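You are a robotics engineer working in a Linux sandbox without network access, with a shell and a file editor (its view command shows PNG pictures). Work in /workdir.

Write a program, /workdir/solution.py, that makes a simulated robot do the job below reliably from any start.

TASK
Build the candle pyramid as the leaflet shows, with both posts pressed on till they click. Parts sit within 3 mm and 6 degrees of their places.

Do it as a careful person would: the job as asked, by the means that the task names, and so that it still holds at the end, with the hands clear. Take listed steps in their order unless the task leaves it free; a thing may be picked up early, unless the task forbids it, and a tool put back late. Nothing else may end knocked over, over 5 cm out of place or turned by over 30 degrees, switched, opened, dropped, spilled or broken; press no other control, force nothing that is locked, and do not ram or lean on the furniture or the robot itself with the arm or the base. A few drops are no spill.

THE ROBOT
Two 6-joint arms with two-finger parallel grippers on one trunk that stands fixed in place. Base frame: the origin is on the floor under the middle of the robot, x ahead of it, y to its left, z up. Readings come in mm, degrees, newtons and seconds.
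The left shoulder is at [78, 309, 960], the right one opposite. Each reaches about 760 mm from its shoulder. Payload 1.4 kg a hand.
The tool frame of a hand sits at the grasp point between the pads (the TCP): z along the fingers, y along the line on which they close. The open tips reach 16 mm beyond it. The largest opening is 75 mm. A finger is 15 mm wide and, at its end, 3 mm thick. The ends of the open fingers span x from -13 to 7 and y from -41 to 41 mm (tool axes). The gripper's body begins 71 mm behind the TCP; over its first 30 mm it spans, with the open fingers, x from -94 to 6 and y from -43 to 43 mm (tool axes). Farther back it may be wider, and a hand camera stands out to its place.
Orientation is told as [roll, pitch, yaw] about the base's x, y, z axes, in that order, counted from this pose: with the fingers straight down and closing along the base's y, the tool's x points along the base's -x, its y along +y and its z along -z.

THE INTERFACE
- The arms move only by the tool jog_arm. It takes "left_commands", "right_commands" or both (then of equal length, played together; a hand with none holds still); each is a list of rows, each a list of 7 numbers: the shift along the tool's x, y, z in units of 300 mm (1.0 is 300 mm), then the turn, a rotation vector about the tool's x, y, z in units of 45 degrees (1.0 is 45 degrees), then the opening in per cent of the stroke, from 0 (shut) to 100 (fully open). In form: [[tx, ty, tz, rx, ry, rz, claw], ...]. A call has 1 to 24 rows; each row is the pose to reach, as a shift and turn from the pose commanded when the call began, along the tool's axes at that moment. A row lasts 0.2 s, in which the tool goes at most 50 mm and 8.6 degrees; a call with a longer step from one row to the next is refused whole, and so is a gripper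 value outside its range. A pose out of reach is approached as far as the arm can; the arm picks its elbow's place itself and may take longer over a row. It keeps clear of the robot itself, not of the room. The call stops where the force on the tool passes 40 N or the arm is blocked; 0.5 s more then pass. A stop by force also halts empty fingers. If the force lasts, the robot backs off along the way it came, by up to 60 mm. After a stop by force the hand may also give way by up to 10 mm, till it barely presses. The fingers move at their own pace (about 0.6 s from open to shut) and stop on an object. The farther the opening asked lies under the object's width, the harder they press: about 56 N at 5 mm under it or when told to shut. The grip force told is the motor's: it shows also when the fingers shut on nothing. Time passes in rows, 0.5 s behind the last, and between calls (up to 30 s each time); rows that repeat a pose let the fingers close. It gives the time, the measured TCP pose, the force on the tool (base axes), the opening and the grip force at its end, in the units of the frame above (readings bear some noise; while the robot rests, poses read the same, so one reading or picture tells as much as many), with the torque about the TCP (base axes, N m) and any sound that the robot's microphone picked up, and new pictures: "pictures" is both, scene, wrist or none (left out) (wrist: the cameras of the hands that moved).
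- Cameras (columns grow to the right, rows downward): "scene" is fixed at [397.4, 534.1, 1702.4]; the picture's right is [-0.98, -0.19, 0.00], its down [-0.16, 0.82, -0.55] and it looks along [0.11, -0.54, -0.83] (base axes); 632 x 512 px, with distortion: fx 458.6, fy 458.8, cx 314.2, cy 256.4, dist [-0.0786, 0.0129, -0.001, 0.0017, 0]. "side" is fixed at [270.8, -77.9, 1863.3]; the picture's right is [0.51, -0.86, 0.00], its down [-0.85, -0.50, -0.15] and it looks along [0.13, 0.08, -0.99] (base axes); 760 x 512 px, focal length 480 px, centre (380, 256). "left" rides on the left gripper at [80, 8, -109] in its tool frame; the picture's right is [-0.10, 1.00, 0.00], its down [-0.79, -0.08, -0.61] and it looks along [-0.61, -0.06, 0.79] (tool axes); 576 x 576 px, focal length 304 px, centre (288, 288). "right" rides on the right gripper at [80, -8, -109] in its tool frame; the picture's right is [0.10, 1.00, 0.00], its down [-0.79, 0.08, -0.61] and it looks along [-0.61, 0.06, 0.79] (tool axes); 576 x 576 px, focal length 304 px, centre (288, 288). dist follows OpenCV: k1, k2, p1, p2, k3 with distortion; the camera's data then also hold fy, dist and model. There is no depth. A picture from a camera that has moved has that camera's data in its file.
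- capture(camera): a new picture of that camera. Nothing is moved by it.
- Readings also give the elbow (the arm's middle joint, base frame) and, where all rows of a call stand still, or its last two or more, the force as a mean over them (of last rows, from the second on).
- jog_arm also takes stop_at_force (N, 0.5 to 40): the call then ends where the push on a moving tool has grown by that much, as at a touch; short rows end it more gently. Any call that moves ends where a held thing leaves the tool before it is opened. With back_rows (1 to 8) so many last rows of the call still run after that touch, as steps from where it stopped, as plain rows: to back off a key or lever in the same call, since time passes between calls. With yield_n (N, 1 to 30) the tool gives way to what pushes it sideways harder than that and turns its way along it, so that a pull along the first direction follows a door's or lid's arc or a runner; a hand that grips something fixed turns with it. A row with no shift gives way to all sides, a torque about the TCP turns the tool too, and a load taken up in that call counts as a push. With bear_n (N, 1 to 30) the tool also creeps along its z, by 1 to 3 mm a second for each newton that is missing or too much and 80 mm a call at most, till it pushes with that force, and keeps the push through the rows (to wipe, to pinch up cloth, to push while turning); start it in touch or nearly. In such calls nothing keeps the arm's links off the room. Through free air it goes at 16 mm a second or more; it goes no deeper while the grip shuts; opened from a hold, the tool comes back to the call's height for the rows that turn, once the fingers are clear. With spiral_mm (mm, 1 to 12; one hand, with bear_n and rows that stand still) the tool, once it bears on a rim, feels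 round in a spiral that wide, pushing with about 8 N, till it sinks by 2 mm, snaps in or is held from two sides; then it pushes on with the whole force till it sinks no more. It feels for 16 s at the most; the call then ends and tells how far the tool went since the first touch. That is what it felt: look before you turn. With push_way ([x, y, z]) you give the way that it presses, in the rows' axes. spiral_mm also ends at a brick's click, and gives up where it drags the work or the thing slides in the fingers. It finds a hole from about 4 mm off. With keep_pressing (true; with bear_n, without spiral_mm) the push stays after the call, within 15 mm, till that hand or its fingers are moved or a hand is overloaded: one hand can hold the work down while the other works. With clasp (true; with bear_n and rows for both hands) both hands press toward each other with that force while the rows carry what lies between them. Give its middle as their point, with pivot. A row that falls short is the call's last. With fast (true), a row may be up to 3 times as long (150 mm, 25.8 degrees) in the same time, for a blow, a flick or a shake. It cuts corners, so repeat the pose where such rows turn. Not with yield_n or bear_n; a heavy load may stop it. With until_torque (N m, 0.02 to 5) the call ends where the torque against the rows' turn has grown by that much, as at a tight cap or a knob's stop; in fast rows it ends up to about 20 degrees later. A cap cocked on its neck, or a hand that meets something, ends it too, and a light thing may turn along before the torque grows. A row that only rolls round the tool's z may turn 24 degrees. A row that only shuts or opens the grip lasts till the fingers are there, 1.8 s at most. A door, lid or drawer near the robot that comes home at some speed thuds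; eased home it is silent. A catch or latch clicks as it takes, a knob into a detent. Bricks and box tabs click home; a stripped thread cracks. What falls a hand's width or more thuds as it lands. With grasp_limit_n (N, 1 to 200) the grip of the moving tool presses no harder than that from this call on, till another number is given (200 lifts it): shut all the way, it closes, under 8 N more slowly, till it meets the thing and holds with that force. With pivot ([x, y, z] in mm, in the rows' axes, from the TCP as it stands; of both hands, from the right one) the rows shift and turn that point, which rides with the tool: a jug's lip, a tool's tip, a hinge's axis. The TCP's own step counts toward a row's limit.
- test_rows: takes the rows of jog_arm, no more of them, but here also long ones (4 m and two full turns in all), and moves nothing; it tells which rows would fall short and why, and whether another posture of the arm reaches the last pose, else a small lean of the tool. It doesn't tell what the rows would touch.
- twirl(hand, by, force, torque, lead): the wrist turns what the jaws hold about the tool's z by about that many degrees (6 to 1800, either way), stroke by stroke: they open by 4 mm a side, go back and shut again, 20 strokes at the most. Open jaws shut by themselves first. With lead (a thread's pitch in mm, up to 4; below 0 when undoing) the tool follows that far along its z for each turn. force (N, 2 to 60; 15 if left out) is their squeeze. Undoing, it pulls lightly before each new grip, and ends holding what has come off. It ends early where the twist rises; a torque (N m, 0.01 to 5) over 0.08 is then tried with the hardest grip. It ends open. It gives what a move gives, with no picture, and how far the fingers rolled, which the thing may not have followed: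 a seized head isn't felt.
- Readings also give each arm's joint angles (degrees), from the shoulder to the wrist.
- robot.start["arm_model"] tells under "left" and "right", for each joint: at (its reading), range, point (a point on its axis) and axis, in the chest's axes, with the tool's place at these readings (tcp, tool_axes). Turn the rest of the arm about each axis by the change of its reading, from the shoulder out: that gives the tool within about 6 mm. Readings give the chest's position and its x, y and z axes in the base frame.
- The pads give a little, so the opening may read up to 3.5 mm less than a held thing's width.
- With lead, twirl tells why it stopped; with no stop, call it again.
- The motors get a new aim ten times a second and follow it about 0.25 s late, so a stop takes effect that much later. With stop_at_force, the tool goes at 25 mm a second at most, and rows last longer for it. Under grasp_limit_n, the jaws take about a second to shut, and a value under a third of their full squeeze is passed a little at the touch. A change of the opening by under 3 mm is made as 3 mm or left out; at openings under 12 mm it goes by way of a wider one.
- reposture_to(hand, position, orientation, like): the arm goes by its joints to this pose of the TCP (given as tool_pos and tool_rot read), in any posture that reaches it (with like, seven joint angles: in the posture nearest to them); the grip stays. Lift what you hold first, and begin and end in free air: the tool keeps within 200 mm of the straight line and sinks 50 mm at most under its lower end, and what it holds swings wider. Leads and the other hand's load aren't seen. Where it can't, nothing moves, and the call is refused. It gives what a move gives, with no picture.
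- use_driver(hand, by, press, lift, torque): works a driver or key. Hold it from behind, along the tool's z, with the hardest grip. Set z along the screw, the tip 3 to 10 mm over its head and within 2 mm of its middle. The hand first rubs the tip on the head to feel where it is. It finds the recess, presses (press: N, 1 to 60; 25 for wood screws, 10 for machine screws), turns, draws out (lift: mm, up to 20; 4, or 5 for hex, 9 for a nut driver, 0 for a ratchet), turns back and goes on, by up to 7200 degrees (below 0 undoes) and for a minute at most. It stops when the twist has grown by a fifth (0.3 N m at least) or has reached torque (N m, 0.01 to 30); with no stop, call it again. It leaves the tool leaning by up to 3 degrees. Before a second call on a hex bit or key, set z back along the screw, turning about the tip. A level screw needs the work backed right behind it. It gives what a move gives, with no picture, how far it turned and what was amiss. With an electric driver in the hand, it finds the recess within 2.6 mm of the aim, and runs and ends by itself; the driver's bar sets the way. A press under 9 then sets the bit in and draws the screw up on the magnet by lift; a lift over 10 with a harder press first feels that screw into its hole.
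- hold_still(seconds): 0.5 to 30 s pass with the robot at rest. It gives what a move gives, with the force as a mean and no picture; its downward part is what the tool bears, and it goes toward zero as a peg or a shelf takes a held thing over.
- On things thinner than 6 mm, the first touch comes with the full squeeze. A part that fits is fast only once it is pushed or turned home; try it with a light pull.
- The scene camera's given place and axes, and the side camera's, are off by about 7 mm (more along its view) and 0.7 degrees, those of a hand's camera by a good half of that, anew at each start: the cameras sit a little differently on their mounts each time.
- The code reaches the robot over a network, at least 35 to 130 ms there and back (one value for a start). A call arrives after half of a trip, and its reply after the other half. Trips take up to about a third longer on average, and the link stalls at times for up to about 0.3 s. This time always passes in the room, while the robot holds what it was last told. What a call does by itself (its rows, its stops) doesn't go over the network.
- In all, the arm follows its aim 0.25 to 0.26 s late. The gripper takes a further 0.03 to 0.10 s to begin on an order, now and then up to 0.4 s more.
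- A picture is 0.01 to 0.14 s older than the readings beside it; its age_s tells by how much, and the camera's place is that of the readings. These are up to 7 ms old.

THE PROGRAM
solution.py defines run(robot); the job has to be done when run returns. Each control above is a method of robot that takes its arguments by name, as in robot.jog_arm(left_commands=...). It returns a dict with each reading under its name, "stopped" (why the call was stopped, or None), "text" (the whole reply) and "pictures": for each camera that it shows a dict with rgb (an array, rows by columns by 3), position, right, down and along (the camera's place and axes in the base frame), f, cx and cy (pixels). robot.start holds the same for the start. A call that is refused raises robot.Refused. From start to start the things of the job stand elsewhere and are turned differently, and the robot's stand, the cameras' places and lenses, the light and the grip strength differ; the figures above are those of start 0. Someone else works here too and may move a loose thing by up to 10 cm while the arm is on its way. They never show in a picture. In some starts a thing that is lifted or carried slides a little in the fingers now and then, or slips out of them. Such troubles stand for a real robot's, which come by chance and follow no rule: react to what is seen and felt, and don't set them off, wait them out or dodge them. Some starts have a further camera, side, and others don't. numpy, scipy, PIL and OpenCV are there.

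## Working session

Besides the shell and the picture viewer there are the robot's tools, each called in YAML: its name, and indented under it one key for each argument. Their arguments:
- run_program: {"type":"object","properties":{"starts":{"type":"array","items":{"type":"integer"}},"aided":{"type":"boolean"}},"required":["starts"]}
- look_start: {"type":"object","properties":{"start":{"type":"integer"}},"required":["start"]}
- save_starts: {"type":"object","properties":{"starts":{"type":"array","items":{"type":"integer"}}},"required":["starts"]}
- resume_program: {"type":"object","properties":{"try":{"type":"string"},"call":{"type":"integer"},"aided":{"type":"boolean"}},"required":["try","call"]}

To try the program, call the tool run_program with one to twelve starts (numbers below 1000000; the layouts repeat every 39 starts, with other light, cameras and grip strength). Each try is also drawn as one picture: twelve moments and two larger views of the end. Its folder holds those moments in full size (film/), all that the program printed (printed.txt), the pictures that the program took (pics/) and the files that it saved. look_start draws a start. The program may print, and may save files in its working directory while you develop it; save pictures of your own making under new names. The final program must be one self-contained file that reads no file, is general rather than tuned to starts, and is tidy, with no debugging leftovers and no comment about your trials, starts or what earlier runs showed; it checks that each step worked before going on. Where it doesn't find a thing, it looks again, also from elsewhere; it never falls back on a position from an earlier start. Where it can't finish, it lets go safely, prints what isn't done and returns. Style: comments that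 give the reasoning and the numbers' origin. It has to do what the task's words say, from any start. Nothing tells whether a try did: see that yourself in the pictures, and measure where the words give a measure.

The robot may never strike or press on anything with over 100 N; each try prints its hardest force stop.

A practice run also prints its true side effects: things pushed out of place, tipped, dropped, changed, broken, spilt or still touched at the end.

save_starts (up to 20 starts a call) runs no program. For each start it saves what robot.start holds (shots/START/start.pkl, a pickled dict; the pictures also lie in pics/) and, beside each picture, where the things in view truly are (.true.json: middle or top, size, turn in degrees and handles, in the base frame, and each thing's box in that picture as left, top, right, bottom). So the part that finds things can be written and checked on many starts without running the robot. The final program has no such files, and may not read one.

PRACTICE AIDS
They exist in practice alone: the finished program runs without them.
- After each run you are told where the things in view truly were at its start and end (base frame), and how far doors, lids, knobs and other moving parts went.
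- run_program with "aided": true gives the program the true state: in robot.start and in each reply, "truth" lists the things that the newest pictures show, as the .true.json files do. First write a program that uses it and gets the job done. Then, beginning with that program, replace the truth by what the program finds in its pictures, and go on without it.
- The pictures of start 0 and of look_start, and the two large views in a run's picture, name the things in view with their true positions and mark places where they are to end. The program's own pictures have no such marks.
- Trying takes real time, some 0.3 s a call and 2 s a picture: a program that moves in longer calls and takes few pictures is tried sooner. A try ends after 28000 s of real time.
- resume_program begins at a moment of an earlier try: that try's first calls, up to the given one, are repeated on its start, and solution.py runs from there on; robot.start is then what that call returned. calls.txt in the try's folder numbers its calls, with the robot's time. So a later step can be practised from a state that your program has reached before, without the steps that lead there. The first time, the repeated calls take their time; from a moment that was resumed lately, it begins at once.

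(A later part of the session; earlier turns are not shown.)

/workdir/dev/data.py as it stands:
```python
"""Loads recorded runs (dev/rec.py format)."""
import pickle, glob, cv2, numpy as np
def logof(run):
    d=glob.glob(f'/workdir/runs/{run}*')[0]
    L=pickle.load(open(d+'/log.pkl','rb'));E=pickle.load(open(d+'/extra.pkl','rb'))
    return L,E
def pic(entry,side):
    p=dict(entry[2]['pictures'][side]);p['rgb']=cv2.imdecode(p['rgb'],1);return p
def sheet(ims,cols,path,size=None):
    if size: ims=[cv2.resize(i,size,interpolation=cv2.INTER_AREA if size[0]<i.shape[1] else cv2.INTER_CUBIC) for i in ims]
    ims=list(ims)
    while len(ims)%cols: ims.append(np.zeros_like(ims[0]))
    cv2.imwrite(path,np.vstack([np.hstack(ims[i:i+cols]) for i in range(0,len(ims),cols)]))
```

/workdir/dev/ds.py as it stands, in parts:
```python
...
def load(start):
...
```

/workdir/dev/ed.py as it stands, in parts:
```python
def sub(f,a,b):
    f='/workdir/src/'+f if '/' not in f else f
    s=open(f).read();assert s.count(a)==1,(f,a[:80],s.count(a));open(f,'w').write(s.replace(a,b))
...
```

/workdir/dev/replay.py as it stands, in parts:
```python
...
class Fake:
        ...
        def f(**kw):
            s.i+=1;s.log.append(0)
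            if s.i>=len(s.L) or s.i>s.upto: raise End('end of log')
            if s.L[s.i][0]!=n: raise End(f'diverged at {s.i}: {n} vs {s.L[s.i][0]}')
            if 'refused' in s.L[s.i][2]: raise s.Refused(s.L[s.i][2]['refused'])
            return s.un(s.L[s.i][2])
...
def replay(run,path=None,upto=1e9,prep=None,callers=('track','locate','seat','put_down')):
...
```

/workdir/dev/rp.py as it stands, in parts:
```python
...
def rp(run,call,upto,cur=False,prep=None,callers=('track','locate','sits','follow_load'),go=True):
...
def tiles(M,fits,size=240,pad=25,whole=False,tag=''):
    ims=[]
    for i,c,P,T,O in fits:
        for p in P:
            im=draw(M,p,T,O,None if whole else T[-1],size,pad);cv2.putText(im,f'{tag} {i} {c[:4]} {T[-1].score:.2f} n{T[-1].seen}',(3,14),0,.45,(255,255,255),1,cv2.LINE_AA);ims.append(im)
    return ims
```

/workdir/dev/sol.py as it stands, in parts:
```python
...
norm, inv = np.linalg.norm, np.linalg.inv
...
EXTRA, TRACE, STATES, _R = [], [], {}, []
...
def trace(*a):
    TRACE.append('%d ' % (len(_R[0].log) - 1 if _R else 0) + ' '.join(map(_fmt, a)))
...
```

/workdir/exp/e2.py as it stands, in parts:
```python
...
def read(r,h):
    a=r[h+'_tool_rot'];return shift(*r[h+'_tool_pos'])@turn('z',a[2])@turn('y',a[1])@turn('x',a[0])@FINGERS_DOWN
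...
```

```bash
cd /workdir && ls runs/030_start18 && cut -c1-200 runs/030_start18/trace.txt
```

```text
calls.txt
film
film.png
log.pkl
pics
printed.txt
solution.py
states.pkl
trace.txt
38 sight 6 [15.9 0.8 16.0 0.6 0.6 0.7] [587.7 71.8 740.0]
67 sight 22 [16.0 0.8 16.0 0.6 0.6 1.7 1.0 1.0 0.7 0.6 0.7 0.4 0.9 1.0 0.9 0.8 0.9 0.6 0.7 1.0 0.8 0.5] [590.0 71.8 740.0]
67 sight 22 [16.0 0.8 16.0 0.6 0.6 1.7 1.1 1.0 0.7 0.6 0.7 0.4 0.9 1.0 0.9 0.8 0.9 0.6 0.7 1.0 0.8 0.5] [589.9 71.8 740.0]
67 found turntable [396.8 -163.4 770.1] 0.18 0.75
67 found fan [618.9 326.0 769.4] 0.28 0.76
67 found post [650.2 -120.5 833.7] 0.18 0.70
67 found post [649.5 -200.5 834.7] 0.21 0.70
67 found spindle [651.2 -287.2 838.2] 0.66 0.57
67 found candle [495.2 236.1 789.1] 0.21 0.69
67 found candle [496.5 417.1 788.0] 0.20 0.68
67 found candle [495.4 296.3 789.0] 0.45 0.68
67 found candle [495.6 356.2 788.9] 0.97 0.62
67 found bar [556.0 -205.3 757.8] 0.99 0.74
67 found singer [604.1 -289.5 774.8] 0.54 0.75
67 found singer [396.2 -294.4 775.5] 0.31 0.74
74 found singer [575.9 -363.8 748.6] 88.94 0.64
74 found cup [422.7 141.8 754.9] 1.28 0.70
74 found cup [435.9 365.3 762.1] 0.86 0.68
74 found cup [425.4 295.5 762.3] 1.61 0.67
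80 found cup [544.8 458.6 755.4] 46.68 0.53
80 == turntable call 80
80 plan turntable [396.8 -163.4 770.1] 0.18 0.62
80   left tilt 28.00 
85   locate [-1.2 0.3 -1.5] 0.66
88   locate [-1.6 -0.4 -1.3] 0.64
89   at [-2.5 -1.0 0.3 -0.4 0.4 -0.5]
90   width 16.80 17.60
96   track 0.68 0.64 [-0.0 0.0 -0.0 -0.0 0.0 -0.0]
96   look [-0.6 -6.5 58.9 -2.1 -1.9 -1.4]
100   track 0.66 0.58 [-0.0 -0.0 0.1 -0.2 -0.1 -0.0]
100   look [-0.1 -5.0 41.4 -1.0 -0.8 -0.4]
103   track 0.67 0.65 [-0.0 0.0 0.0 0.0 0.0 -0.0]
103   look [0.6 -2.7 31.8 -0.8 -0.6 -0.2]
104   mouth [-1.4 0.2 -3.5 0.4 0.5 0.0]
105   sunk [-0.9 0.1 -3.6 0.4 0.4 0.1]
106   again [-1.1 0.1 -14.2 0.5 0.8 0.1]
107   relaxed [-0.6 -0.3 -14.9 0.5 0.8 0.0]
112   track 0.69
112   sits turntable [-0.4 -0.1 0.2] 0.08 0.70 631
112 == post call 112
112 plan post [649.5 -200.5 834.7] 0.21 2.57
112   right tilt 44.00 
117   locate [-0.2 0.8 -1.4] 0.68
120   locate [1.0 -0.5 -1.4] 0.64
121   at [-1.8 -1.7 -5.1 -1.3 0.8 -0.3]
122   at [0.6 0.8 -1.3 -0.7 0.1 0.1]
123   width 18.50 19.80
130   track 0.71 0.59 [0.8 0.5 -0.2 -0.0 -0.0 -0.0]
130   look [-3.2 9.3 55.0 2.5 -1.7 1.9]
134   track 0.71 0.57 [0.2 0.1 -0.5 -0.1 0.1 0.0]
134   look [-3.3 4.8 42.3 1.4 -0.7 0.8]
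137   track 0.72 0.56 [-0.2 -0.2 -0.4 -0.1 0.1 0.0]
137   look [2.1 5.3 34.6 1.2 -1.1 0.5]
138   mouth [-0.1 -0.2 0.5 -0.1 0.3 -0.1]
139   sunk [-1.0 0.1 -1.8 -0.3 0.4 -0.2]
140   again [-1.0 -0.6 -12.2 -0.5 1.0 -0.1]
141   again [-1.9 0.5 -13.1 -0.5 1.1 -0.0]
142   again [-1.4 0.5 -13.2 -0.5 1.0 -0.0]
143   again [-2.0 0.4 -13.6 -0.6 1.1 0.0]
144   relaxed [-1.7 1.3 -13.1 -0.5 1.1 -0.1]
145   press 8 [-1.7 0.8 1.8 -0.5 1.0 0.0]  [0.0 3.4 2.2 5.9 -0.1 -0.0]
146   press 14 [-1.7 1.5 1.9 -0.4 0.9 0.1]  [0.1 6.0 3.8 10.3 -0.2 -0.0]
147   press 20 [-2.6 -0.4 0.3 -0.5 1.1 0.0] snap [0.1 8.5 5.4 14.7 -0.2 -0.0]
152   track 0.62
152   sits post [-0.1 0.6 -0.2] 0.31 0.65 278
152 == post call 152
152 plan post [650.2 -120.5 833.7] 0.18 6.80
152   right tilt 64.00 
157   locate [1.1 -3.7 -1.5] 0.67
160   locate [0.3 -0.9 -0.6] 0.70
161   at [0.5 -0.7 0.2 0.3 0.2 0.1]
162   width 18.80 19.80
169 HITCH the pyramid is not where it was
193 == post call 193
193 plan post [579.5 144.2 890.6] 1.02 20.16
193   right tilt 64.00 stop
202   locate [0.2 -2.2 -0.4] 0.22
202 HITCH the post is not where it was
242 == post call 242
242 plan post [650.6 -202.8 842.3] 1.22 inf
242 HITCH no arm can bring a post to its place
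282 == post call 282
282 plan post [650.6 -202.8 842.3] 1.22 12.58
282   right tilt 44.00 stop
286   locate [-4.9 -0.7 -0.7] 0.26
289   locate [3.1 -1.6 -0.6] 0.33
290   at [1.5 0.0 2.2 0.3 0.4 -1.6]
291   width 18.80 19.80
302   locate [0.8 -1.2 -0.7] 0.76
302 == post call 302
302 plan post [371.2 -81.8 825.7] 0.60 5.31
302   left tilt 56.00 
307   locate [-0.9 1.0 0.4] 0.73
310   locate [-0.1 -0.6 -0.8] 0.66
311   at [-0.6 -0.7 0.3 -0.8 0.1 -0.5]
312   width 18.50 19.80
319 HITCH the pyramid is not where it was
342 == post call 342
342 plan post [712.9 398.6 899.6] 1.51 2.83
342   left tilt 56.00 
348 HITCH the pyramid is not where it was
371 == post call 371
Traceback (most recent call last):
  File "solution.py", line 1834, in run
    try: _run(r)
         ~~~~^^^
  File "solution.py", line 1776, in run
    builder.build()
    ~~~~~~~~~~~~~^^
  File "solution.py", line 1744, in build
    checkpoint(self, seat)
    ~~~~~~~~~~^^^^^^^^^^^^
  File "solution.py", line 1870, in checkpoint
    if late: raise TimeoutError('dev limit')
             ^^^^^^^^^^^^^^^^^^^^^^^^^^^^^^^
TimeoutError: dev limit

372 JUDGE worst 0.0 BAD brass candle cup off 392 tilt 45; BAD brass candle cup off 315 tilt 0; BAD brass candle cup off 256 tilt 0; BAD brass candle cup off 141 tilt 0; BAD pyramid candle off 352 tilt
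```

```bash
cd /workdir && cut -c1-200 runs/030_start16/trace.txt; cat dev/rp.py dev/bank.py dev/r9.py dev/g1.py
```

```text
38 sight 6 [0.4 0.5 0.4 0.4 0.4 0.4] [340.7 -26.4 740.0]
67 sight 21 [0.6 1.3 0.7 0.7 0.6 0.8 1.2 0.8 0.9 0.9 1.3 0.7 1.5 0.7 0.7 0.8 0.6 0.7 1.2 1.3 1.0] [341.0 -27.3 740.0]
67 sight 21 [0.5 1.3 0.6 0.8 0.5 0.8 1.1 0.8 0.8 0.8 1.3 0.7 1.5 0.7 0.7 0.8 0.6 0.7 1.2 1.2 1.1] [341.1 -27.2 740.0]
67 found turntable [219.7 -247.9 769.2] 0.19 0.76
67 found fan [417.9 222.7 769.8] 0.11 0.65
67 found post [436.8 -301.3 834.5] 0.11 0.76
87 found spindle [430.7 -387.2 840.2] 1.06 0.78
87 found candle [294.2 312.7 789.2] 1.29 0.61
87 found candle [293.2 133.0 790.1] 0.43 0.60
87 found candle [293.1 252.6 790.5] 0.46 0.59
87 found candle [293.0 192.4 789.3] 0.51 0.53
87 found bar [382.7 -273.2 758.9] 0.84 0.79
87 found singer [279.3 -373.0 774.3] 0.04 0.79
87 found singer [328.6 -186.8 775.2] 0.17 0.78
87 found singer [396.3 -388.0 775.5] 0.04 0.77
87 found cup [191.9 62.7 754.1] 1.57 0.61
93 found cup [223.2 252.0 758.8] 1.09 0.57
104 found cup [192.4 132.6 765.0] 9.32 0.48
108 found cup [178.4 353.5 755.7] 12.80 0.37
108 == turntable call 108
108 plan turntable [219.7 -247.9 769.2] 0.19 0.01
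108   right tilt 8.00 
113   locate [4.0 1.3 -0.8] 0.70
116   locate [0.2 0.7 -0.7] 0.52
117   at [-1.7 0.7 0.4 -0.3 0.9 -0.4]
118   width 16.90 17.60
124   track 0.66 0.69 [0.0 0.0 -0.0 -0.1 0.1 -0.0]
124   look [-8.7 1.1 48.4 1.8 1.2 -0.2]
128   track 0.65 0.71 [0.0 0.1 -0.1 -0.1 -0.0 -0.0]
128   look [-3.0 3.8 29.9 1.6 0.6 -0.1]
131   track 0.67 0.71 [0.1 0.1 -0.1 -0.1 -0.1 -0.0]
131   look [-0.2 3.7 22.0 1.2 0.3 -0.1]
132   mouth [5.3 3.6 3.4 1.1 -0.7 0.1]
133   sunk [3.2 2.8 0.0 0.7 -0.2 0.1]
134   again [4.1 3.6 -0.4 0.8 -0.1 0.1]
135   relaxed [3.6 2.6 -0.3 0.7 0.0 0.1]
140   track 0.65 0.67 [0.0 0.0 -0.1 -0.2 0.1 -0.1]
140   look [-1.3 4.5 34.4 1.8 -0.6 -0.1]
143   track 0.67 0.73 [0.0 0.0 -0.1 -0.1 -0.1 -0.0]
143   look [1.4 3.5 21.8 1.2 -0.6 -0.1]
144   mouth [0.8 -0.5 2.7 0.2 -0.2 0.2]
145   sunk [-0.7 -1.8 -1.7 -0.3 0.3 0.1]
146   again [0.7 0.2 -13.8 -0.0 0.4 -0.0]
147   relaxed [0.5 -0.1 -14.1 -0.1 0.4 0.0]
152   track 0.68
152   sits turntable [0.2 -0.3 0.3] 0.23 0.68 614
152 == post call 152
152 plan post [436.8 -301.3 834.5] 0.11 0.04
152   right tilt 16.00 
158   locate [1.0 0.3 0.5] 0.68
161   locate [0.6 -0.2 -0.4] 0.66
162   at [-2.3 -0.2 -1.6 -0.7 0.3 0.2]
163   width 18.60 19.80
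169   track 0.66 0.57 [0.4 0.5 0.0 -0.0 0.2 0.0]
169   look [-16.4 3.3 42.7 2.6 0.5 0.7]
173   track 0.65 0.52 [-0.2 -0.3 0.4 0.1 -0.1 -0.0]
173   look [-7.9 3.8 29.7 1.6 0.2 0.4]
176   track 0.65 0.54 [-0.1 -0.1 0.4 0.1 -0.1 -0.0]
176   look [-1.9 3.9 24.9 0.9 -0.0 0.2]
177   mouth [6.1 1.7 4.3 0.4 -0.7 -0.1]
178   mouth [0.1 0.6 2.8 0.1 0.2 0.1]
179   sunk [-1.4 -0.9 -3.3 -0.3 0.8 0.1]
180   again [-1.6 -1.4 -13.8 -0.9 1.4 0.1]
181   relaxed [-0.8 -1.8 -14.3 -0.9 1.4 0.0]
182   press 8 [-0.2 -2.7 0.2 -0.8 1.3 -0.1]  [0.0 2.5 1.5 0.5 -0.1 0.0]
183   press 14 [-2.2 -1.0 -0.9 -1.0 1.4 0.2] snap [0.0 4.3 2.6 0.8 -0.3 0.1]
188   track 0.54
188   sits post [-0.5 0.8 -0.9] 0.99 0.59 408
188 == post call 188
188 HITCH a post is missing
230   track 0.73
230   stock fan [-1.1 -1.2 0.8] 0.62 516
230   stock spindle [0.1 -0.2 -0.0] 0.75 507
230   stock candle [0.3 0.5 0.5] 0.58 212
230   stock candle [-0.3 -0.7 1.1] 0.52 232
230   stock candle [0.8 -0.6 0.1] 0.52 208
230   stock candle [1.3 0.3 1.3] 0.52 226
230   stock bar [-0.3 0.5 0.3] 0.79 859
230   stock singer [-0.2 -0.3 -0.4] 0.78 631
230   stock singer [-0.2 0.1 -0.5] 0.82 660
230   stock singer [0.5 -0.0 -1.2] 0.76 681
230   stock cup [-0.6 -1.4 0.8] 0.59 590
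230   stock cup [0.3 -0.1 -2.0] 0.55 538
230   stock cup [0.5 -0.4 -1.9] 0.52 578
230   stock cup [-0.1 0.3 -0.8] 0.52 489
324 == post call 324
324 HITCH a post is missing
364   track 0.66
364   stock fan [-1.4 -0.3 1.4] 0.61 521
364   stock spindle [0.1 -0.6 -0.5] 0.73 427
364   stock candle [-0.7 -0.1 0.4] 0.55 225
364   stock candle [-0.3 -0.4 0.8] 0.67 227
364   stock candle [-0.4 0.1 1.3] 0.61 234
364   stock candle [-0.2 0.3 1.2] 0.56 233
364   stock bar [0.1 0.4 0.3] 0.79 762
364   stock singer [-0.2 0.2 -0.4] 0.75 590
364   stock singer [0.0 0.3 0.3] 0.78 660
364   stock singer [0.2 -0.4 -0.1] 0.78 683
364   stock cup [-0.7 -0.4 -0.8] 0.63 570
364   stock cup [0.3 -0.3 -1.7] 0.55 576
364   stock cup [0.4 1.8 -1.1] 0.51 582
364   stock cup [0.4 -0.1 -3.1] 0.39 571
369 found post [449.0 -131.4 759.1] 90.20 0.44
369 == post call 369
369 plan post [449.0 -131.4 759.1] 90.20 5.10
369   left tilt 48.00 
375   locate [3.2 -0.9 0.0] 0.13
375 HITCH the post is not where it was
416   track 0.73
416   stock fan [-0.9 -1.3 0.7] 0.63 520
416   stock post [1.4 0.3 -0.1] 0.40 822
416   stock spindle [0.0 -0.2 0.6] 0.77 440
416   stock candle [-0.4 -0.1 0.8] 0.53 218
416   stock candle [0.0 -1.3 0.8] 0.61 228
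416   stock candle [0.0 -0.7 -0.5] 0.54 233
416   stock candle [0.8 -0.4 0.7] 0.53 217
416   stock bar [-0.1 0.2 0.2] 0.80 820
416   stock singer [-0.3 -0.4 0.2] 0.79 661
416   stock singer [-0.1 -0.2 0.3] 0.78 602
416   stock singer [0.3 0.0 -0.4] 0.78 665
416   stock cup [-0.6 -1.5 -0.1] 0.61 442
416   stock cup [0.2 -0.2 -1.7] 0.54 558
416   stock cup [1.0 -0.4 -2.2] 0.53 553
416   stock cup [-0.2 0.2 -1.7] 0.52 443
420 found post [450.2 -132.2 758.4] 89.35 0.39
420 == post call 420
420 plan post [450.2 -132.2 758.4] 89.35 7.37
420   left tilt 60.00 
426   locate [2.7 -3.4 -0.2] 0.15
426 HITCH the post is not where it was
467   track 0.72
467   stock fan [-1.4 -1.1 1.2] 0.63 517
467   stock post [3.1 -0.1 -4.4] 0.48 789
467   stock spindle [-0.2 -0.2 0.0] 0.74 507
467   stock candle [-0.1 0.4 -1.4] 0.55 219
467   stock candle [0.1 -0.0 1.4] 0.56 227
467   stock candle [0.3 -0.6 0.4] 0.52 206
467   stock candle [0.6 0.5 1.8] 0.51 215
467   stock bar [-0.1 0.8 0.1] 0.80 859
467   stock singer [-0.3 -0.3 -0.1] 0.80 623
467   stock singer [-0.1 0.6 -0.7] 0.81 661
467   stock singer [0.3 -0.1 -0.8] 0.75 681
467   stock cup [-0.8 -1.1 1.1] 0.59 590
467   stock cup [0.5 -0.1 -1.7] 0.56 528
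467   stock cup [0.4 -0.5 -1.3] 0.50 580
467   stock cup [-0.3 0.4 -1.1] 0.52 486
471 found post [448.9 -131.6 759.3] 88.68 0.38
471 == post call 471
471 plan post [448.9 -131.6 759.3] 88.68 8.55
471   left tilt 48.00 
477   locate [3.9 3.5 -0.1] 0.13
477 HITCH the post is not where it was
518   track 0.66
518   stock fan [-0.9 -0.7 1.0] 0.62 520
518   stock post [0.6 1.3 0.8] 0.39 841
518   stock spindle [0.0 -0.6 -0.4] 0.76 427
518   stock candle [-0.6 0.2 1.0] 0.57 224
518   stock candle [-0.0 -0.7 0.9] 0.66 230
518   stock candle [-0.2 0.3 0.7] 0.61 234
518   stock candle [-0.2 0.1 1.1] 0.60 234
518   stock bar [-0.1 0.3 0.2] 0.80 760
518   stock singer [-0.4 0.2 -0.0] 0.77 589
518   stock singer [-0.3 0.2 0.1] 0.78 660
518   stock singer [0.2 -0.1 -0.3] 0.78 683
518   stock cup [-0.6 -0.6 -0.4] 0.64 530
518   stock cup [0.4 -0.1 -1.2] 0.57 578
518   stock cup [0.8 0.9 -2.2] 0.53 588
518   stock cup [-0.3 0.2 -0.0] 0.39 554
609 == post call 609
Traceback (most recent call last):
  File "solution.py", line 1834, in run
    try: _run(r)
         ~~~~^^^
  File "solution.py", line 1776, in run
    builder.build()
    ~~~~~~~~~~~~~^^
  File "solution.py", line 1744, in build
    checkpoint(self, seat)
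    ~~~~~~~~~~^^^^^^^^^^^^
  File "solution.py", line 1870, in checkpoint
    if late: raise TimeoutError('dev limit')
             ^^^^^^^^^^^^^^^^^^^^^^^^^^^^^^^
TimeoutError: dev limit

610 JUDGE worst 0.0 BAD brass candle cup off 329 tilt 0; BAD brass candle cup off 219 tilt 0; BAD brass candle cup off 131 tilt 0; BAD brass candle cup off 100 tilt 0; BAD pyramid candle off 270 tilt 
"""rp(run, call, upto, cur=False): replays build() from the checkpoint at or before `call`; cur=True uses the current source."""
import os;os.environ['OPENBLAS_NUM_THREADS']='1'
from replay import *
import io,contextlib,zlib
_L={}
def log(run):
    if run not in _L: _L.clear();_L[run]=pickle.load(open(folder(run)+'/log.pkl','rb'))
    return _L[run]
def module(path):
    M=types.ModuleType('m');sys.modules['m']=M;exec(compile(open(path).read(),path,'exec'),M.__dict__);M.FITS=[];return M
def offset(d):
    S=pickle.load(open(d+'/states.pkl','rb'));n=min(S,default=None);return 0 if n is None else pickle.loads(zlib.decompress(S[n]))['call']-n
_M={}
def rp(run,call,upto,cur=False,prep=None,callers=('track','locate','sits','follow_load'),go=True):
    d=folder(run);L=log(run);path='/workdir/dev/sol.py' if cur else d+'/solution.py'
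    key=open(path).read()
    if key not in _M: _M[key]=module(path);_M[key].fit0=_M[key].fit
    M=_M[key];M.FITS=[];M.TRACE.clear();M.L=L;M.R=R=Fake(L,upto,d,offset(d));M._R[:]=[R];M.LIMIT=(1e9,99)
    def fit(pictures,things,movers,others,*a,**k):
        r=M.fit0(pictures,things,movers,others,*a,**k);c=sys._getframe(1).f_code.co_name
        if callers is None or c in callers: M.FITS.append((R.i,c,[copy.copy(p) for p in pictures],[copy.copy(t) for t in things],[copy.copy(t) for t in others if t not in things]))
        return r
    M.fit=fit
    if prep: prep(M)
    if call==0: M.B=M.Builder(R)
    else:
        S=pickle.load(open(d+'/states.pkl','rb'));n=max(k for k in S if k<=call);R.i=n;R.log=[0]*(n+1);M.B=M.load_state(R,S[n])
    if go:
        try:
            with contextlib.redirect_stdout(io.StringIO()):
                if call==0: getattr(M.B,'prepare',M.B.survey)()
                M.B.build()
        except End as e: M.end=str(e)
    return M
def tiles(M,fits,size=240,pad=25,whole=False,tag=''):
    ims=[]
    for i,c,P,T,O in fits:
        for p in P:
            im=draw(M,p,T,O,None if whole else T[-1],size,pad);cv2.putText(im,f'{tag} {i} {c[:4]} {T[-1].score:.2f} n{T[-1].seen}',(3,14),0,.45,(255,255,255),1,cv2.LINE_AA);ims.append(im)
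    return ims
"""Bank(run): pictures and truth of a recorded try, for the current source."""
import os;os.environ['OPENBLAS_NUM_THREADS']='1'
import sol;from sol import *
import pickle,glob,zlib,time
from replay import Fake,draw,folder
from data import sheet
from rp import offset
np.set_printoptions(precision=1,suppress=True,linewidth=200)
NAMES={'brass candle cup':CUP,'pyramid candle':CANDLE,'turntable':TURNTABLE,'carol singer':SINGER,'cross bar':BAR,'spindle':SPINDLE,'fan wheel':FAN,'turned post':POST}
class Bank:
    def __init__(s,run):
        s.d=folder(run);s.L=L=pickle.load(open(s.d+'/log.pkl','rb'));s.R=Fake(L,1e9,s.d,offset(s.d));s.S=pickle.load(open(s.d+'/states.pkl','rb'));s.B=s.state(min(s.S))
        arms=[Arm(s.R,x) for x in('left','right')];s.Q={}
        for i,(n,k,r) in enumerate(L):
            for a in arms:
                if n=='jog_arm' and a.side+'_commands' in k and 'refused' not in r:
                    w=np.array(k[a.side+'_commands'][-1]);D=shift(*w[:3]*300);D[:3,:3]=Rotation.from_rotvec(w[3:6]*45,degrees=True).as_matrix()
                    a.aim=angles(a.sign,links(a.sign,a.aim)[2]@D);a.note(r,bool(r['stopped'] or 'out of reach' in r['text']))
                if n=='capture' and k['camera']==a.side: a.note_pose(camera_pose(r['pictures'][a.side])@inv(a.given_mount))
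            s.Q[i]=[(a.q,a.width,a.aim) for a in arms]
        s.caps=[i for i,(n,k,r) in enumerate(L) if n=='capture' and k['camera']!='scene']
        tb=[t for i in range(len(L)) for t in L[i][2].get('truth',[]) if t['name']=='pyramid base'][0];y=tb['yaw']+90;y+=round((bearing(s.B.base.pose[:,0])-y)/180)*180
        s.G=s.B.base.pose@inv(shift(*tb['centre'][:2],740)@turn('z',y))
    def state(s,n): return load_state(s.R,s.S[max(k for k in s.S if k<=n)])
    def pose(s,i):
        for a,(q,w,aim) in zip(s.B.arms,s.Q[i]): a.q,a.width,a.aim=q,w,aim
    def pic(s,i):
        s.pose(i);s.R.i=i;side=s.L[i][1]['camera'];p=Picture(s.B.arms[side=='right'],s.R.un(s.L[i][2])['pictures'][side],s.B.arms);p.i=i;return p
    def truth(s,i=0): return [(NAMES[t['name']],carry(s.G,t['centre']),t['yaw']+bearing(s.G[:,0]),t['tilt']) for t in s.L[i][2]['truth'] if t['name'] in NAMES]
from rp import *
ims=[]
for s,cs in [(84,[190,310,359,406]),(94,[82,156,260,389]),(116,[223,288]),(97,[162])]:
    for c in cs:
        M=rp(f'027_start{s}',c,c);F=M.FITS[-2:] if c in(190,223,162,406) else M.FITS[-1:]
        ims+=tiles(M,F,tag=s,pad=40)
sheet(ims,5,'../v/x.png')
from bank import *
ims=[]
for st in (81,84,94,97,110,115,116):
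    K=Bank(f'027_start{st}');P=[K.pic(i) for i in K.caps[:28]];C=candidates(P,CUP,GROUND);others=[t for t in K.B.things if t.kind is not CUP];o=[]
    for k,m,yaw,tilt in K.truth():
        if k is CUP:
            d=norm(C[:,:2]-m[:2],axis=1);j=d.argmin();t=recognise(P,CUP,C[j] if d[j]<15 else np.r_[m[:2],GROUND_LEVEL],others);N=nearest(P,m,others)
            o.append(f'[{tilt} rank {j} d{d[j]:.0f} sc {t.score:.2f} pl {plausible(N,t,others):.2f} lean {lean(t.pose):.0f}]')
            if tilt: ims+=[draw(sol,p,[t],others,t,130,12) for p in (N*4)[:4]]
    print(st,len(C),*o)
sheet(ims,12,'../v/x.png')
```

```bash
cd /workdir/dev && cat > r10.py <<'E'
from rp import *
ims=[]
for s,cs in [(18,[169,319])]:
    for c in cs:
        M=rp(f'030_start{s}',c,c);print(M.TRACE[-3:]);F=M.FITS[-2:]
        for i,cn,P,T,O in F: print(i,cn,[(t.kind.name,round(t.score,2),t.seen) for t in T])
        ims+=tiles(M,F[:1],tag=s,pad=40,whole=True,size=480)
for s in (37,23):
    tr=open(f'../runs/030_start{s}/trace.txt').read().split('\n')
    for t in tr:
        if 'HITCH' in t:
            c=int(t.split()[0]);M=rp(f'030_start{s}',c,c);F=M.FITS[-1:]
            for i,cn,P,T,O in F: print(s,i,cn,[(t.kind.name,round(t.score,2),t.seen) for t in T])
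            ims+=tiles(M,F[:1],tag=s,pad=40,whole=True,size=480)
sheet(ims,4,'../v/x.png')
E
python r10.py
```

```text
[ WARN:0@0.869] global loadsave.cpp:275 findDecoder imread_('/workdir/runs/030_start18/pics/157_right.png'): can't open/read file: check file path/integrity
Traceback (most recent call last):
  File "/workdir/dev/r10.py", line 5, in <module>
    M=rp(f'030_start{s}',c,c);print(M.TRACE[-3:]);F=M.FITS[-2:]
  File "/workdir/dev/rp.py", line 32, in rp
    M.B.build()
    ~~~~~~~~~^^
  File "/workdir/runs/030_start18/solution.py", line 1747, in build
    self.advance(*seat)
    ~~~~~~~~~~~~^^^^^^^
  File "/workdir/runs/030_start18/solution.py", line 1676, in advance
    self.take(arm, thing, hold)
    ~~~~~~~~~^^^^^^^^^^^^^^^^^^
  File "/workdir/runs/030_start18/solution.py", line 1382, in take
    self.locate(arm, thing, 5)
    ~~~~~~~~~~~^^^^^^^^^^^^^^^
  File "/workdir/runs/030_start18/solution.py", line 1352, in locate
    pictures, trial, others = [self.look(arm)], copy(thing), self.besides(thing)
                               ~~~~~~~~~^^^^^
  File "/workdir/runs/030_start18/solution.py", line 903, in look
    raw = self.robot.capture(camera=arm.side)["pictures"][arm.side]
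          ~~~~~~~~~~~~~~~~~~^^^^^^^^^^^^^^^^^
  File "/workdir/dev/replay.py", line 19, in f
    return s.un(s.L[s.i][2])
           ~~~~^^^^^^^^^^^^^
  File "/workdir/dev/replay.py", line 11, in un
    if r.get('pictures'): r['pictures']={k:dict(v,rgb=cv2.imdecode(v['rgb'],1) if v['rgb'] is not None else np.ascontiguousarray(cv2.imread(f'{s.dir}/pics/{s.i+s.off:03d}_{k}.png')[...,::-1])) for k,v in r['pictures'].items()}
                                                                                                                                 ~~~~~~~~~~~~~~~~~~~~~~~~~~~~~~~~~~~~~~~~~~~~~~~~~~~^^^^^^^^^^
TypeError: 'NoneType' object is not subscriptable
```

View /workdir/v/x.png

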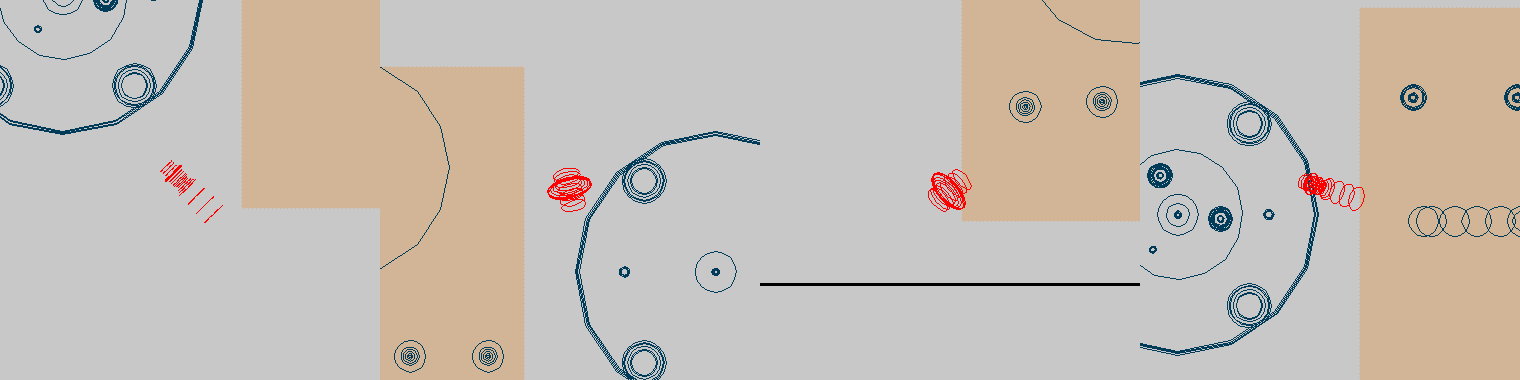

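```bash
cd /workdir && ls runs/030_start18/pics | grep png | tr '\n' ' ' | cut -c1-1500; echo; ls runs/030_start37/pics | grep -c png; sed -n 150,172p runs/030_start18/calls.txt | cut -c1-160; cat dev/replay.py; df -h /workdir | tail -1
```

```text
000_left.png 000_right.png 000_scene.png 000_side.png 004_left.png 006_left.png 009_left.png 011_left.png 013_left.png 016_left.png 018_left.png 021_left.png 023_left.png 027_right.png 030_right.png 032_right.png 034_right.png 037_right.png 039_right.png 042_right.png 044_right.png 047_right.png 050_right.png 052_right.png 055_right.png 057_right.png 059_right.png 064_right.png 069_left.png 072_left.png 074_left.png 076_left.png 080_left.png 082_left.png 087_right.png 091_right.png 096_left.png 099_left.png 105_left.png 108_left.png 116_left.png 117_right.png 121_left.png 122_right.png 124_left.png 125_right.png 133_left.png 135_right.png 140_right.png 144_right.png 154_right.png 155_left.png 158_right.png 159_left.png 161_right.png 162_left.png 177_right.png 178_left.png 184_right.png 187_right.png 196_right.png 197_left.png 205_left.png 207_left.png 209_left.png 211_left.png 213_left.png 216_left.png 218_left.png 220_left.png 222_left.png 226_right.png 233_right.png 238_left.png 241_left.png 243_left.png 245_left.png 247_left.png 249_left.png 251_left.png 253_left.png 256_left.png 259_right.png 261_right.png 263_right.png 265_right.png 267_right.png 269_right.png 272_right.png 274_right.png 276_right.png 282_left.png 284_left.png 286_left.png 288_left.png 290_left.png 292_left.png 294_left.png 297_left.png 299_left.png 302_right.png 304_right.png 306_right.png 308_right.png 310_right.png 312_right.png 315_right.png 317_right.png 319_right.png 324_right.png 327_right.png 333

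145
150 303.5 s jog_arm
151 303.6 s capture
152 303.7 s capture
153 309.3 s jog_arm
154 310.1 s jog_arm
155 311.9 s jog_arm
156 313.4 s jog_arm
157 313.5 s capture
158 316.5 s jog_arm
159 317.9 s jog_arm
160 317.9 s capture
161 319.3 s jog_arm
162 320.5 s jog_arm
163 323.4 s jog_arm
164 325.0 s jog_arm
165 327.8 s jog_arm
166 333.8 s jog_arm
167 334.9 s jog_arm
168 335.0 s capture
169 335.1 s capture
170 336.0 s jog_arm
171 336.8 s jog_arm
172 342.2 s jog_arm
"""replay(run, path=None): runs a solution offline on a recorded log. Returns module namespace; FITS holds (call, caller, pictures, things, others)."""
import pickle,glob,cv2,numpy as np,sys,copy,traceback,types,os
from data import sheet
class End(BaseException): pass
class Fake:
    class Refused(Exception): pass
    def __init__(s,L,upto,dir=None,off=0):
        s.dir,s.off=dir,off;s.L=L;s.i=0;s.upto=upto;s.start=s.un(L[0][2]);s.log=[0];s.hook=None
    def un(s,r):
        r=dict(r)
        if r.get('pictures'): r['pictures']={k:dict(v,rgb=cv2.imdecode(v['rgb'],1) if v['rgb'] is not None else np.ascontiguousarray(cv2.imread(f'{s.dir}/pics/{s.i+s.off:03d}_{k}.png')[...,::-1])) for k,v in r['pictures'].items()}
        return r
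    def __getattr__(s,n):
        def f(**kw):
            s.i+=1;s.log.append(0)
            if s.i>=len(s.L) or s.i>s.upto: raise End('end of log')
            if s.L[s.i][0]!=n: raise End(f'diverged at {s.i}: {n} vs {s.L[s.i][0]}')
            if 'refused' in s.L[s.i][2]: raise s.Refused(s.L[s.i][2]['refused'])
            return s.un(s.L[s.i][2])
        return f
def folder(run): return glob.glob(f'/workdir/runs/{run}*')[0]
def replay(run,path=None,upto=1e9,prep=None,callers=('track','locate','seat','put_down')):
    d=folder(run);L=pickle.load(open(d+'/log.pkl','rb'));M=types.ModuleType('m')
    path=path or (d+'/solution.py' if os.path.exists(d+'/solution.py') else '/workdir/solution.py')
    exec(compile(open(path).read(),path,'exec'),M.__dict__);M.L=L;M.R=R=Fake(L,upto);M.FITS=[];f0=M.fit
    M.save_state=lambda *a,**k:None
    def fit(pictures,things,movers,others,*a,**k):
        r=f0(pictures,things,movers,others,*a,**k);c=sys._getframe(1).f_code.co_name
        if callers is None or c in callers: M.FITS.append((R.i,c,[copy.copy(p) for p in pictures],[copy.copy(t) for t in things],[copy.copy(t) for t in others if t not in things]))
        return r
    M.fit=fit
    if prep: prep(M)
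    try: M._run(R)
    except End as e: print(e)
    except Exception: print(traceback.format_exc()[-700:])
    return M
def draw(M,p,things,others,around=None,size=300,pad=25):
    im=np.ascontiguousarray((p.rgb if hasattr(p,'rgb') else np.clip((p.tone/1e3)**2-4,0,255).astype(np.uint8))[...,::-1]);uv=[p.edges(t,things+others)[1] for t in things]
    if around is None: lo,w=np.zeros(2),576
    else:
        u=p.project(M.carry(around.pose,around.kind.skin) if hasattr(around,'kind') else around)[0]
        lo,hi=u.min(0)-pad,u.max(0)+pad;w=(hi-lo).max();lo=(lo+hi)/2-w/2
    k=size/w;im=cv2.warpAffine(im,np.array([[k,0,-k*lo[0]],[0,k,-k*lo[1]]]),(size,size),flags=cv2.INTER_CUBIC)
    for n,u in enumerate(uv):
        for x in np.clip((u-lo)*k,-99,3000): cv2.circle(im,(int(x[0]*8),int(x[1]*8)),7,(255,255,0) if n==len(uv)-1 else (0,255,0),-1,cv2.LINE_AA,3)
    return np.ascontiguousarray(im[::-1,::-1])
def show(M,fits,path='/workdir/v/x.png',cols=6,size=260,pad=25,whole=False,around=None):
    ims=[]
    for i,c,P,T,O in fits:
        for p in P:
            im=draw(M,p,T,O,None if whole else around(T) if around else T[-1],size,pad);cv2.putText(im,f'{i} {c[:4]} {T[-1].score:.2f}',(3,14),0,.45,(255,255,255),1,cv2.LINE_AA);ims.append(im)
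    sheet(ims,cols,path)
/dev/vda        252G  4.2G   77G   6% /
```

```bash
cd /workdir/dev && python - <<'E'
from ed import *
sub('replay.py',"s.dir,s.off=dir,off;s.L=L;","s.dir,s.off=dir,off;s.L=L;s.files=files(L,dir);")
sub('replay.py',"cv2.imread(f'{s.dir}/pics/{s.i+s.off:03d}_{k}.png')","cv2.imread(s.files[s.i])")
sub('replay.py',"class Fake:","""def files(L,d):
    if not d: return {}
    C=[i for i,(n,k,r) in enumerate(L) if n=='capture' and k['camera']!='scene' and 'refused' not in r]
    F=sorted((f for f in glob.glob(d+'/pics/*.png') if f.endswith(('left.png','right.png')) and int(os.path.basename(f).split('_')[0])>0),key=lambda f:int(os.path.basename(f).split('_')[0]))
    assert len(F)>=len(C),(len(F),len(C))
    M=dict(zip(C[::-1],F[::-1]));assert all(f.endswith(L[i][1]['camera']+'.png') for i,f in M.items());return M
class Fake:""")
E
cat ed.py; python r10.py
```

```text
def sub(f,a,b):
    f='/workdir/src/'+f if '/' not in f else f
    s=open(f).read();assert s.count(a)==1,(f,a[:80],s.count(a));open(f,'w').write(s.replace(a,b))
def fn(f,start,new,end=None):
    """replaces from the line beginning with `start` up to the next def/class of the same or lower indent"""
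    import re
    f='/workdir/src/'+f if '/' not in f else f
    L=open(f).read().split('\n');i=[k for k,l in enumerate(L) if l.startswith(start)];assert len(i)==1,(start,i);i=i[0]
    ind=len(start)-len(start.lstrip());j=i+1
    while j<len(L) and not (L[j].strip() and len(L[j])-len(L[j].lstrip())<=ind): j+=1
    while L[j-1].strip()=='' : j-=1
    L[i:j]=new.rstrip('\n').split('\n') if new else []
    open(f,'w').write('\n'.join(L))Traceback (most recent call last):
  File "<stdin>", line 2, in <module>
  File "/workdir/dev/ed.py", line 3, in sub
    s=open(f).read();assert s.count(a)==1,(f,a[:80],s.count(a));open(f,'w').write(s.replace(a,b))
      ~~~~^^^
FileNotFoundError: [Errno 2] No such file or directory: '/workdir/src/replay.py'
[ WARN:0@0.807] global loadsave.cpp:275 findDecoder imread_('/workdir/runs/030_start18/pics/157_right.png'): can't open/read file: check file path/integrity
Traceback (most recent call last):
  File "/workdir/dev/r10.py", line 5, in <module>
    M=rp(f'030_start{s}',c,c);print(M.TRACE[-3:]);F=M.FITS[-2:]
  File "/workdir/dev/rp.py", line 32, in rp
    M.B.build()
    ~~~~~~~~~^^
  File "/workdir/runs/030_start18/solution.py", line 1747, in build
    self.advance(*seat)
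    ~~~~~~~~~~~~^^^^^^^
  File "/workdir/runs/030_start18/solution.py", line 1676, in advance
    self.take(arm, thing, hold)
    ~~~~~~~~~^^^^^^^^^^^^^^^^^^
  File "/workdir/runs/030_start18/solution.py", line 1382, in take
    self.locate(arm, thing, 5)
    ~~~~~~~~~~~^^^^^^^^^^^^^^^
  File "/workdir/runs/030_start18/solution.py", line 1352, in locate
    pictures, trial, others = [self.look(arm)], copy(thing), self.besides(thing)
                               ~~~~~~~~~^^^^^
  File "/workdir/runs/030_start18/solution.py", line 903, in look
    raw = self.robot.capture(camera=arm.side)["pictures"][arm.side]
          ~~~~~~~~~~~~~~~~~~^^^^^^^^^^^^^^^^^
  File "/workdir/dev/replay.py", line 19, in f
    return s.un(s.L[s.i][2])
           ~~~~^^^^^^^^^^^^^
  File "/workdir/dev/replay.py", line 11, in un
    if r.get('pictures'): r['pictures']={k:dict(v,rgb=cv2.imdecode(v['rgb'],1) if v['rgb'] is not None else np.ascontiguousarray(cv2.imread(f'{s.dir}/pics/{s.i+s.off:03d}_{k}.png')[...,::-1])) for k,v in r['pictures'].items()}
                                                                                                                                 ~~~~~~~~~~~~~~~~~~~~~~~~~~~~~~~~~~~~~~~~~~~~~~~~~~~^^^^^^^^^^
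TypeError: 'NoneType' object is not subscriptable
```

```bash
cd /workdir/dev && python - <<'E'
from ed import *
sub('./replay.py',"s.dir,s.off=dir,off;s.L=L;","s.dir,s.off=dir,off;s.L=L;s.files=files(L,dir);")
sub('./replay.py',"cv2.imread(f'{s.dir}/pics/{s.i+s.off:03d}_{k}.png')","cv2.imread(s.files[s.i])")
sub('./replay.py',"class Fake:","""def files(L,d):
    if not d: return {}
    C=[i for i,(n,k,r) in enumerate(L) if n=='capture' and k['camera']!='scene' and 'refused' not in r]
    F=sorted((f for f in glob.glob(d+'/pics/*.png') if f.endswith(('left.png','right.png')) and int(os.path.basename(f).split('_')[0])>0),key=lambda f:int(os.path.basename(f).split('_')[0]))
    assert len(F)>=len(C),(len(F),len(C))
    M=dict(zip(C[::-1],F[::-1]));assert all(f.endswith(L[i][1]['camera']+'.png') for i,f in M.items());return M
class Fake:""")
E
python r10.py
```

```text
['161   at [0.5 -0.7 0.2 0.3 0.2 0.1]', '162   width 18.80 19.80', '169 HITCH the pyramid is not where it was']
169 track [('base', np.float64(0.1), np.int64(572)), ('post', np.float64(0.12), np.int64(124))]
169 track [('base', np.float64(0.11), np.int64(590)), ('post', np.float64(0.15), np.int64(99))]
['311   at [-0.6 -0.7 0.3 -0.8 0.1 -0.5]', '312   width 18.50 19.80', '319 HITCH the pyramid is not where it was']
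319 track [('base', np.float64(0.23), np.int64(414)), ('post', np.float64(0.18), np.int64(221))]
319 track [('base', np.float64(0.13), np.int64(402)), ('post', np.float64(0.08), np.int64(222))]
37 291 track [('base', 0.0, 0), ('post', 0.0, 0), ('post', 0.0, 0), ('spindle', 0.0, 0), ('bar', 0.0, 0)]
37 344 track [('base', np.float64(0.0), np.int64(0)), ('post', np.float64(0.44), np.int64(30)), ('post', np.float64(0.0), np.int64(0)), ('spindle', np.float64(0.0), np.int64(0)), ('bar', np.float64(0.29), np.int64(30))]
23 70 locate [('turntable', np.float64(0.06), np.int64(292))]
```

View /workdir/v/x.png

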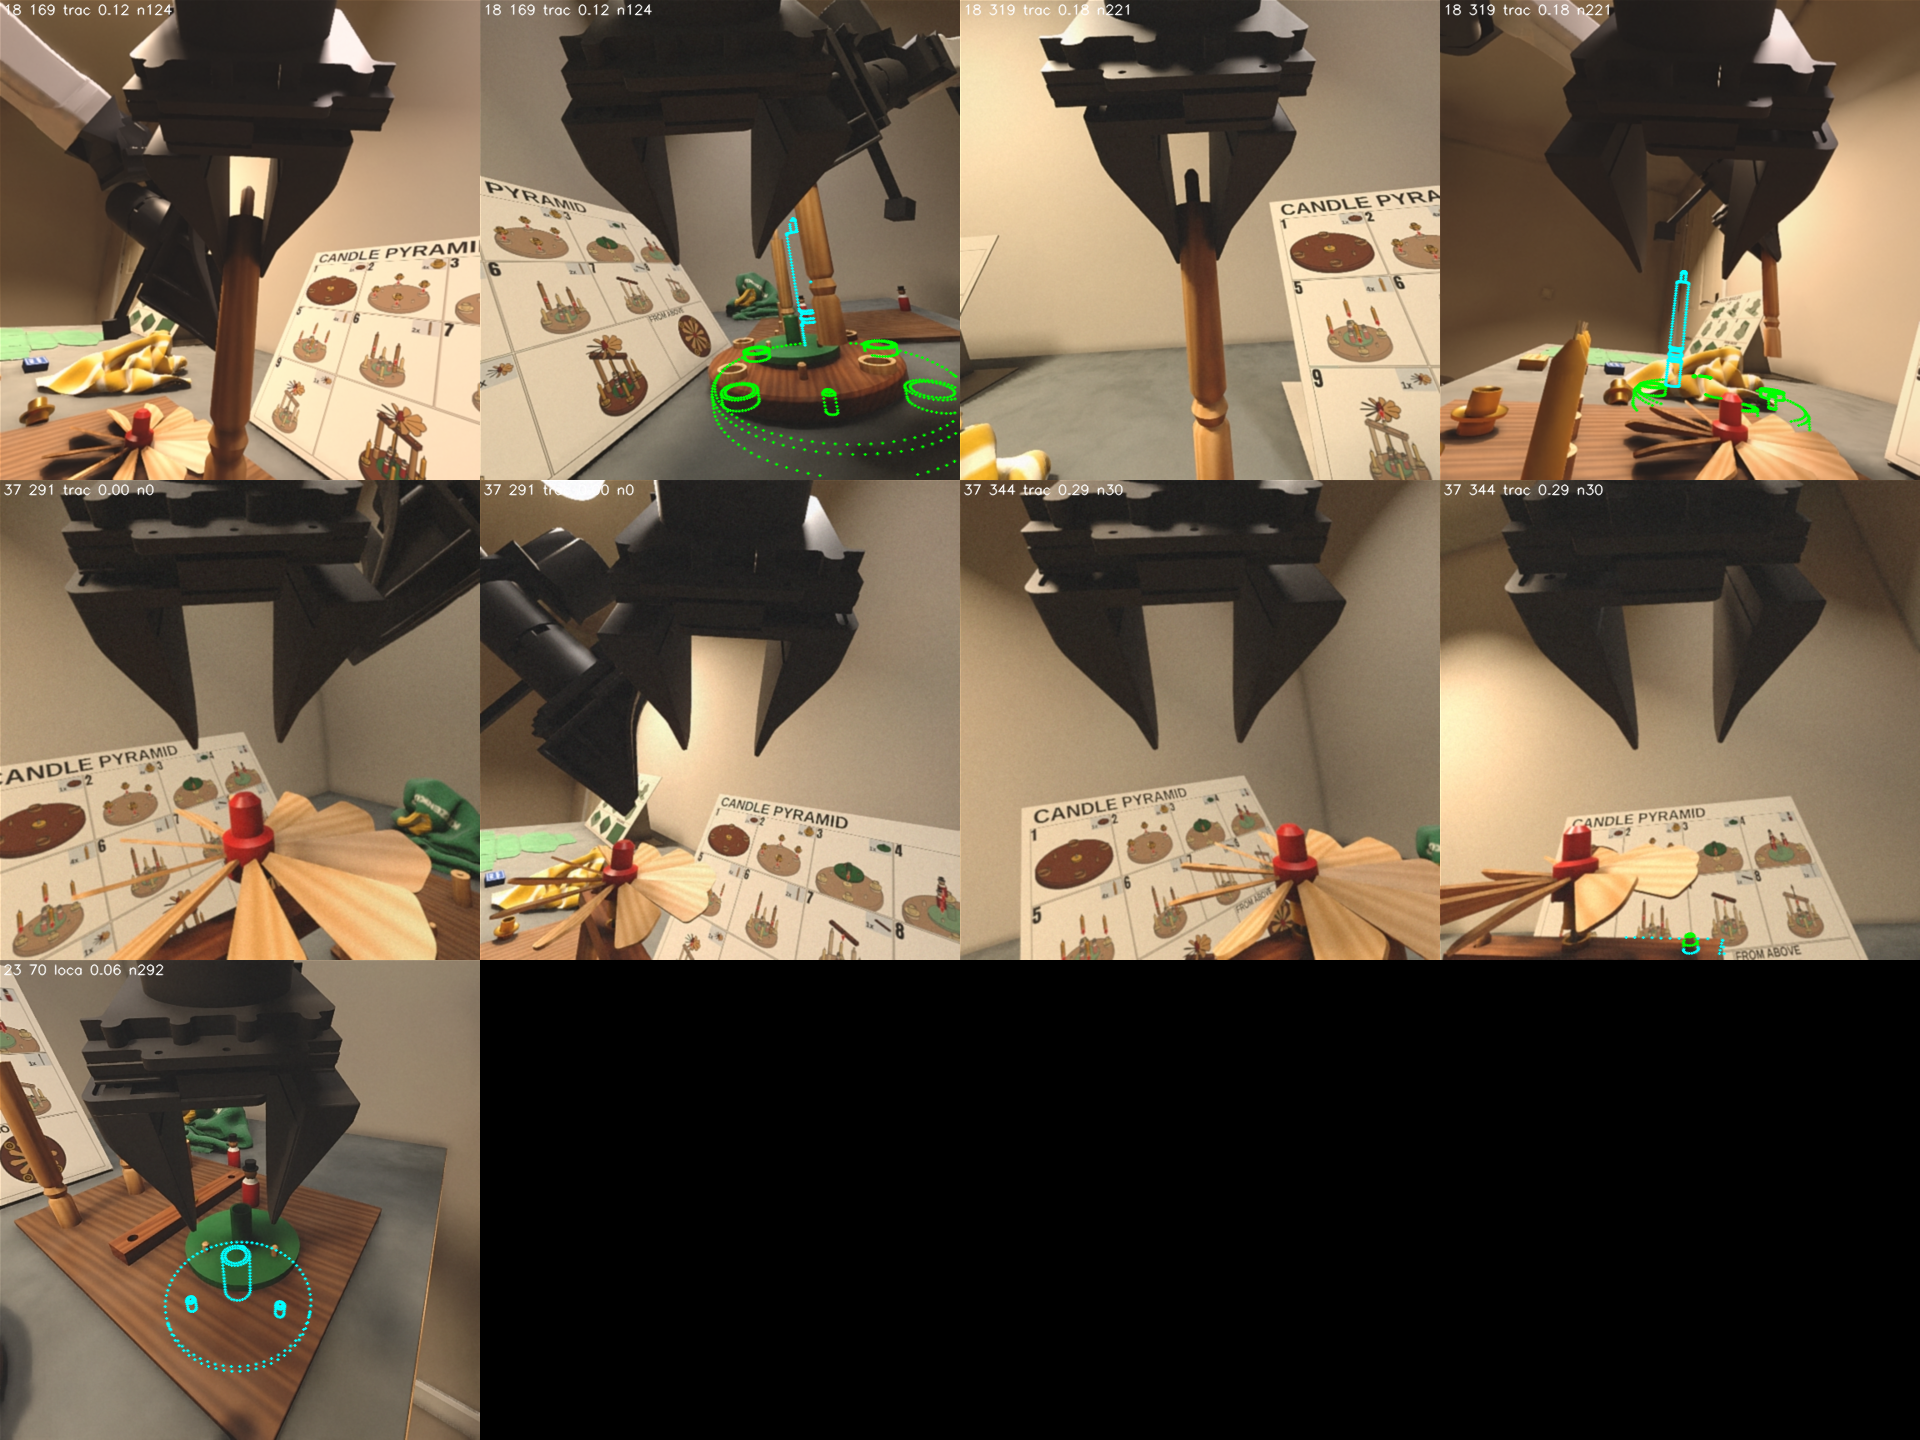

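```bash
cd /workdir/dev && cat > mv.py <<'E'
"""mv.py RUNGLOB: when did things jump (truth) while no hand was near"""
import pickle,glob,sys,numpy as np
np.set_printoptions(precision=0,suppress=True)
for d in sorted(glob.glob(f'/workdir/runs/{sys.argv[1]}*')):
    try: L=pickle.load(open(d+'/log.pkl','rb'))
    except Exception: continue
    last={};pos={}
    for i,(n,k,r) in enumerate(L):
        for s in('left','right'):
            if s+'_tool_pos' in r: pos[s]=np.array(r[s+'_tool_pos'])
        if n not in('capture','start'): continue
        for t in r.get('truth',[]):
            if t['name'] not in ('pyramid base','turntable','fan wheel','cross bar','spindle'): continue
            c=np.array(t['centre']);p=last.get(t['name'])
            if p is not None and np.linalg.norm(c-p[1])>(3 if t['name']=='pyramid base' else 15) and abs(c[2]-p[1][2])<4 and c[2]<800:
                print(d[-11:],t['name'],'calls',p[0],i,p[1],c,'yaw',p[2],t['yaw'],'hands',pos['left'],pos['right'])
            last[t['name']]=(i,c,t['yaw'])
E
python mv.py 030; python mv.py 027; python mv.py 02[0-6]
```

```text
030_start18 pyramid base calls 152 157 [589.  72. 761.] [615.  19. 761.] yaw -90.0 -84.0 hands [ 285.  383. 1034.] [ 655. -124.  955.]
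030_start18 turntable calls 152 157 [590.  72. 788.] [615.  19. 788.] yaw -6.0 -1.0 hands [ 285.  383. 1034.] [ 655. -124.  955.]
030_start23 turntable calls 66 70 [402. -97. 769.] [ 429. -143.  769.] yaw -90.0 -90.0 hands [ 401. -104.  834.] [ 281. -383. 1032.]
```

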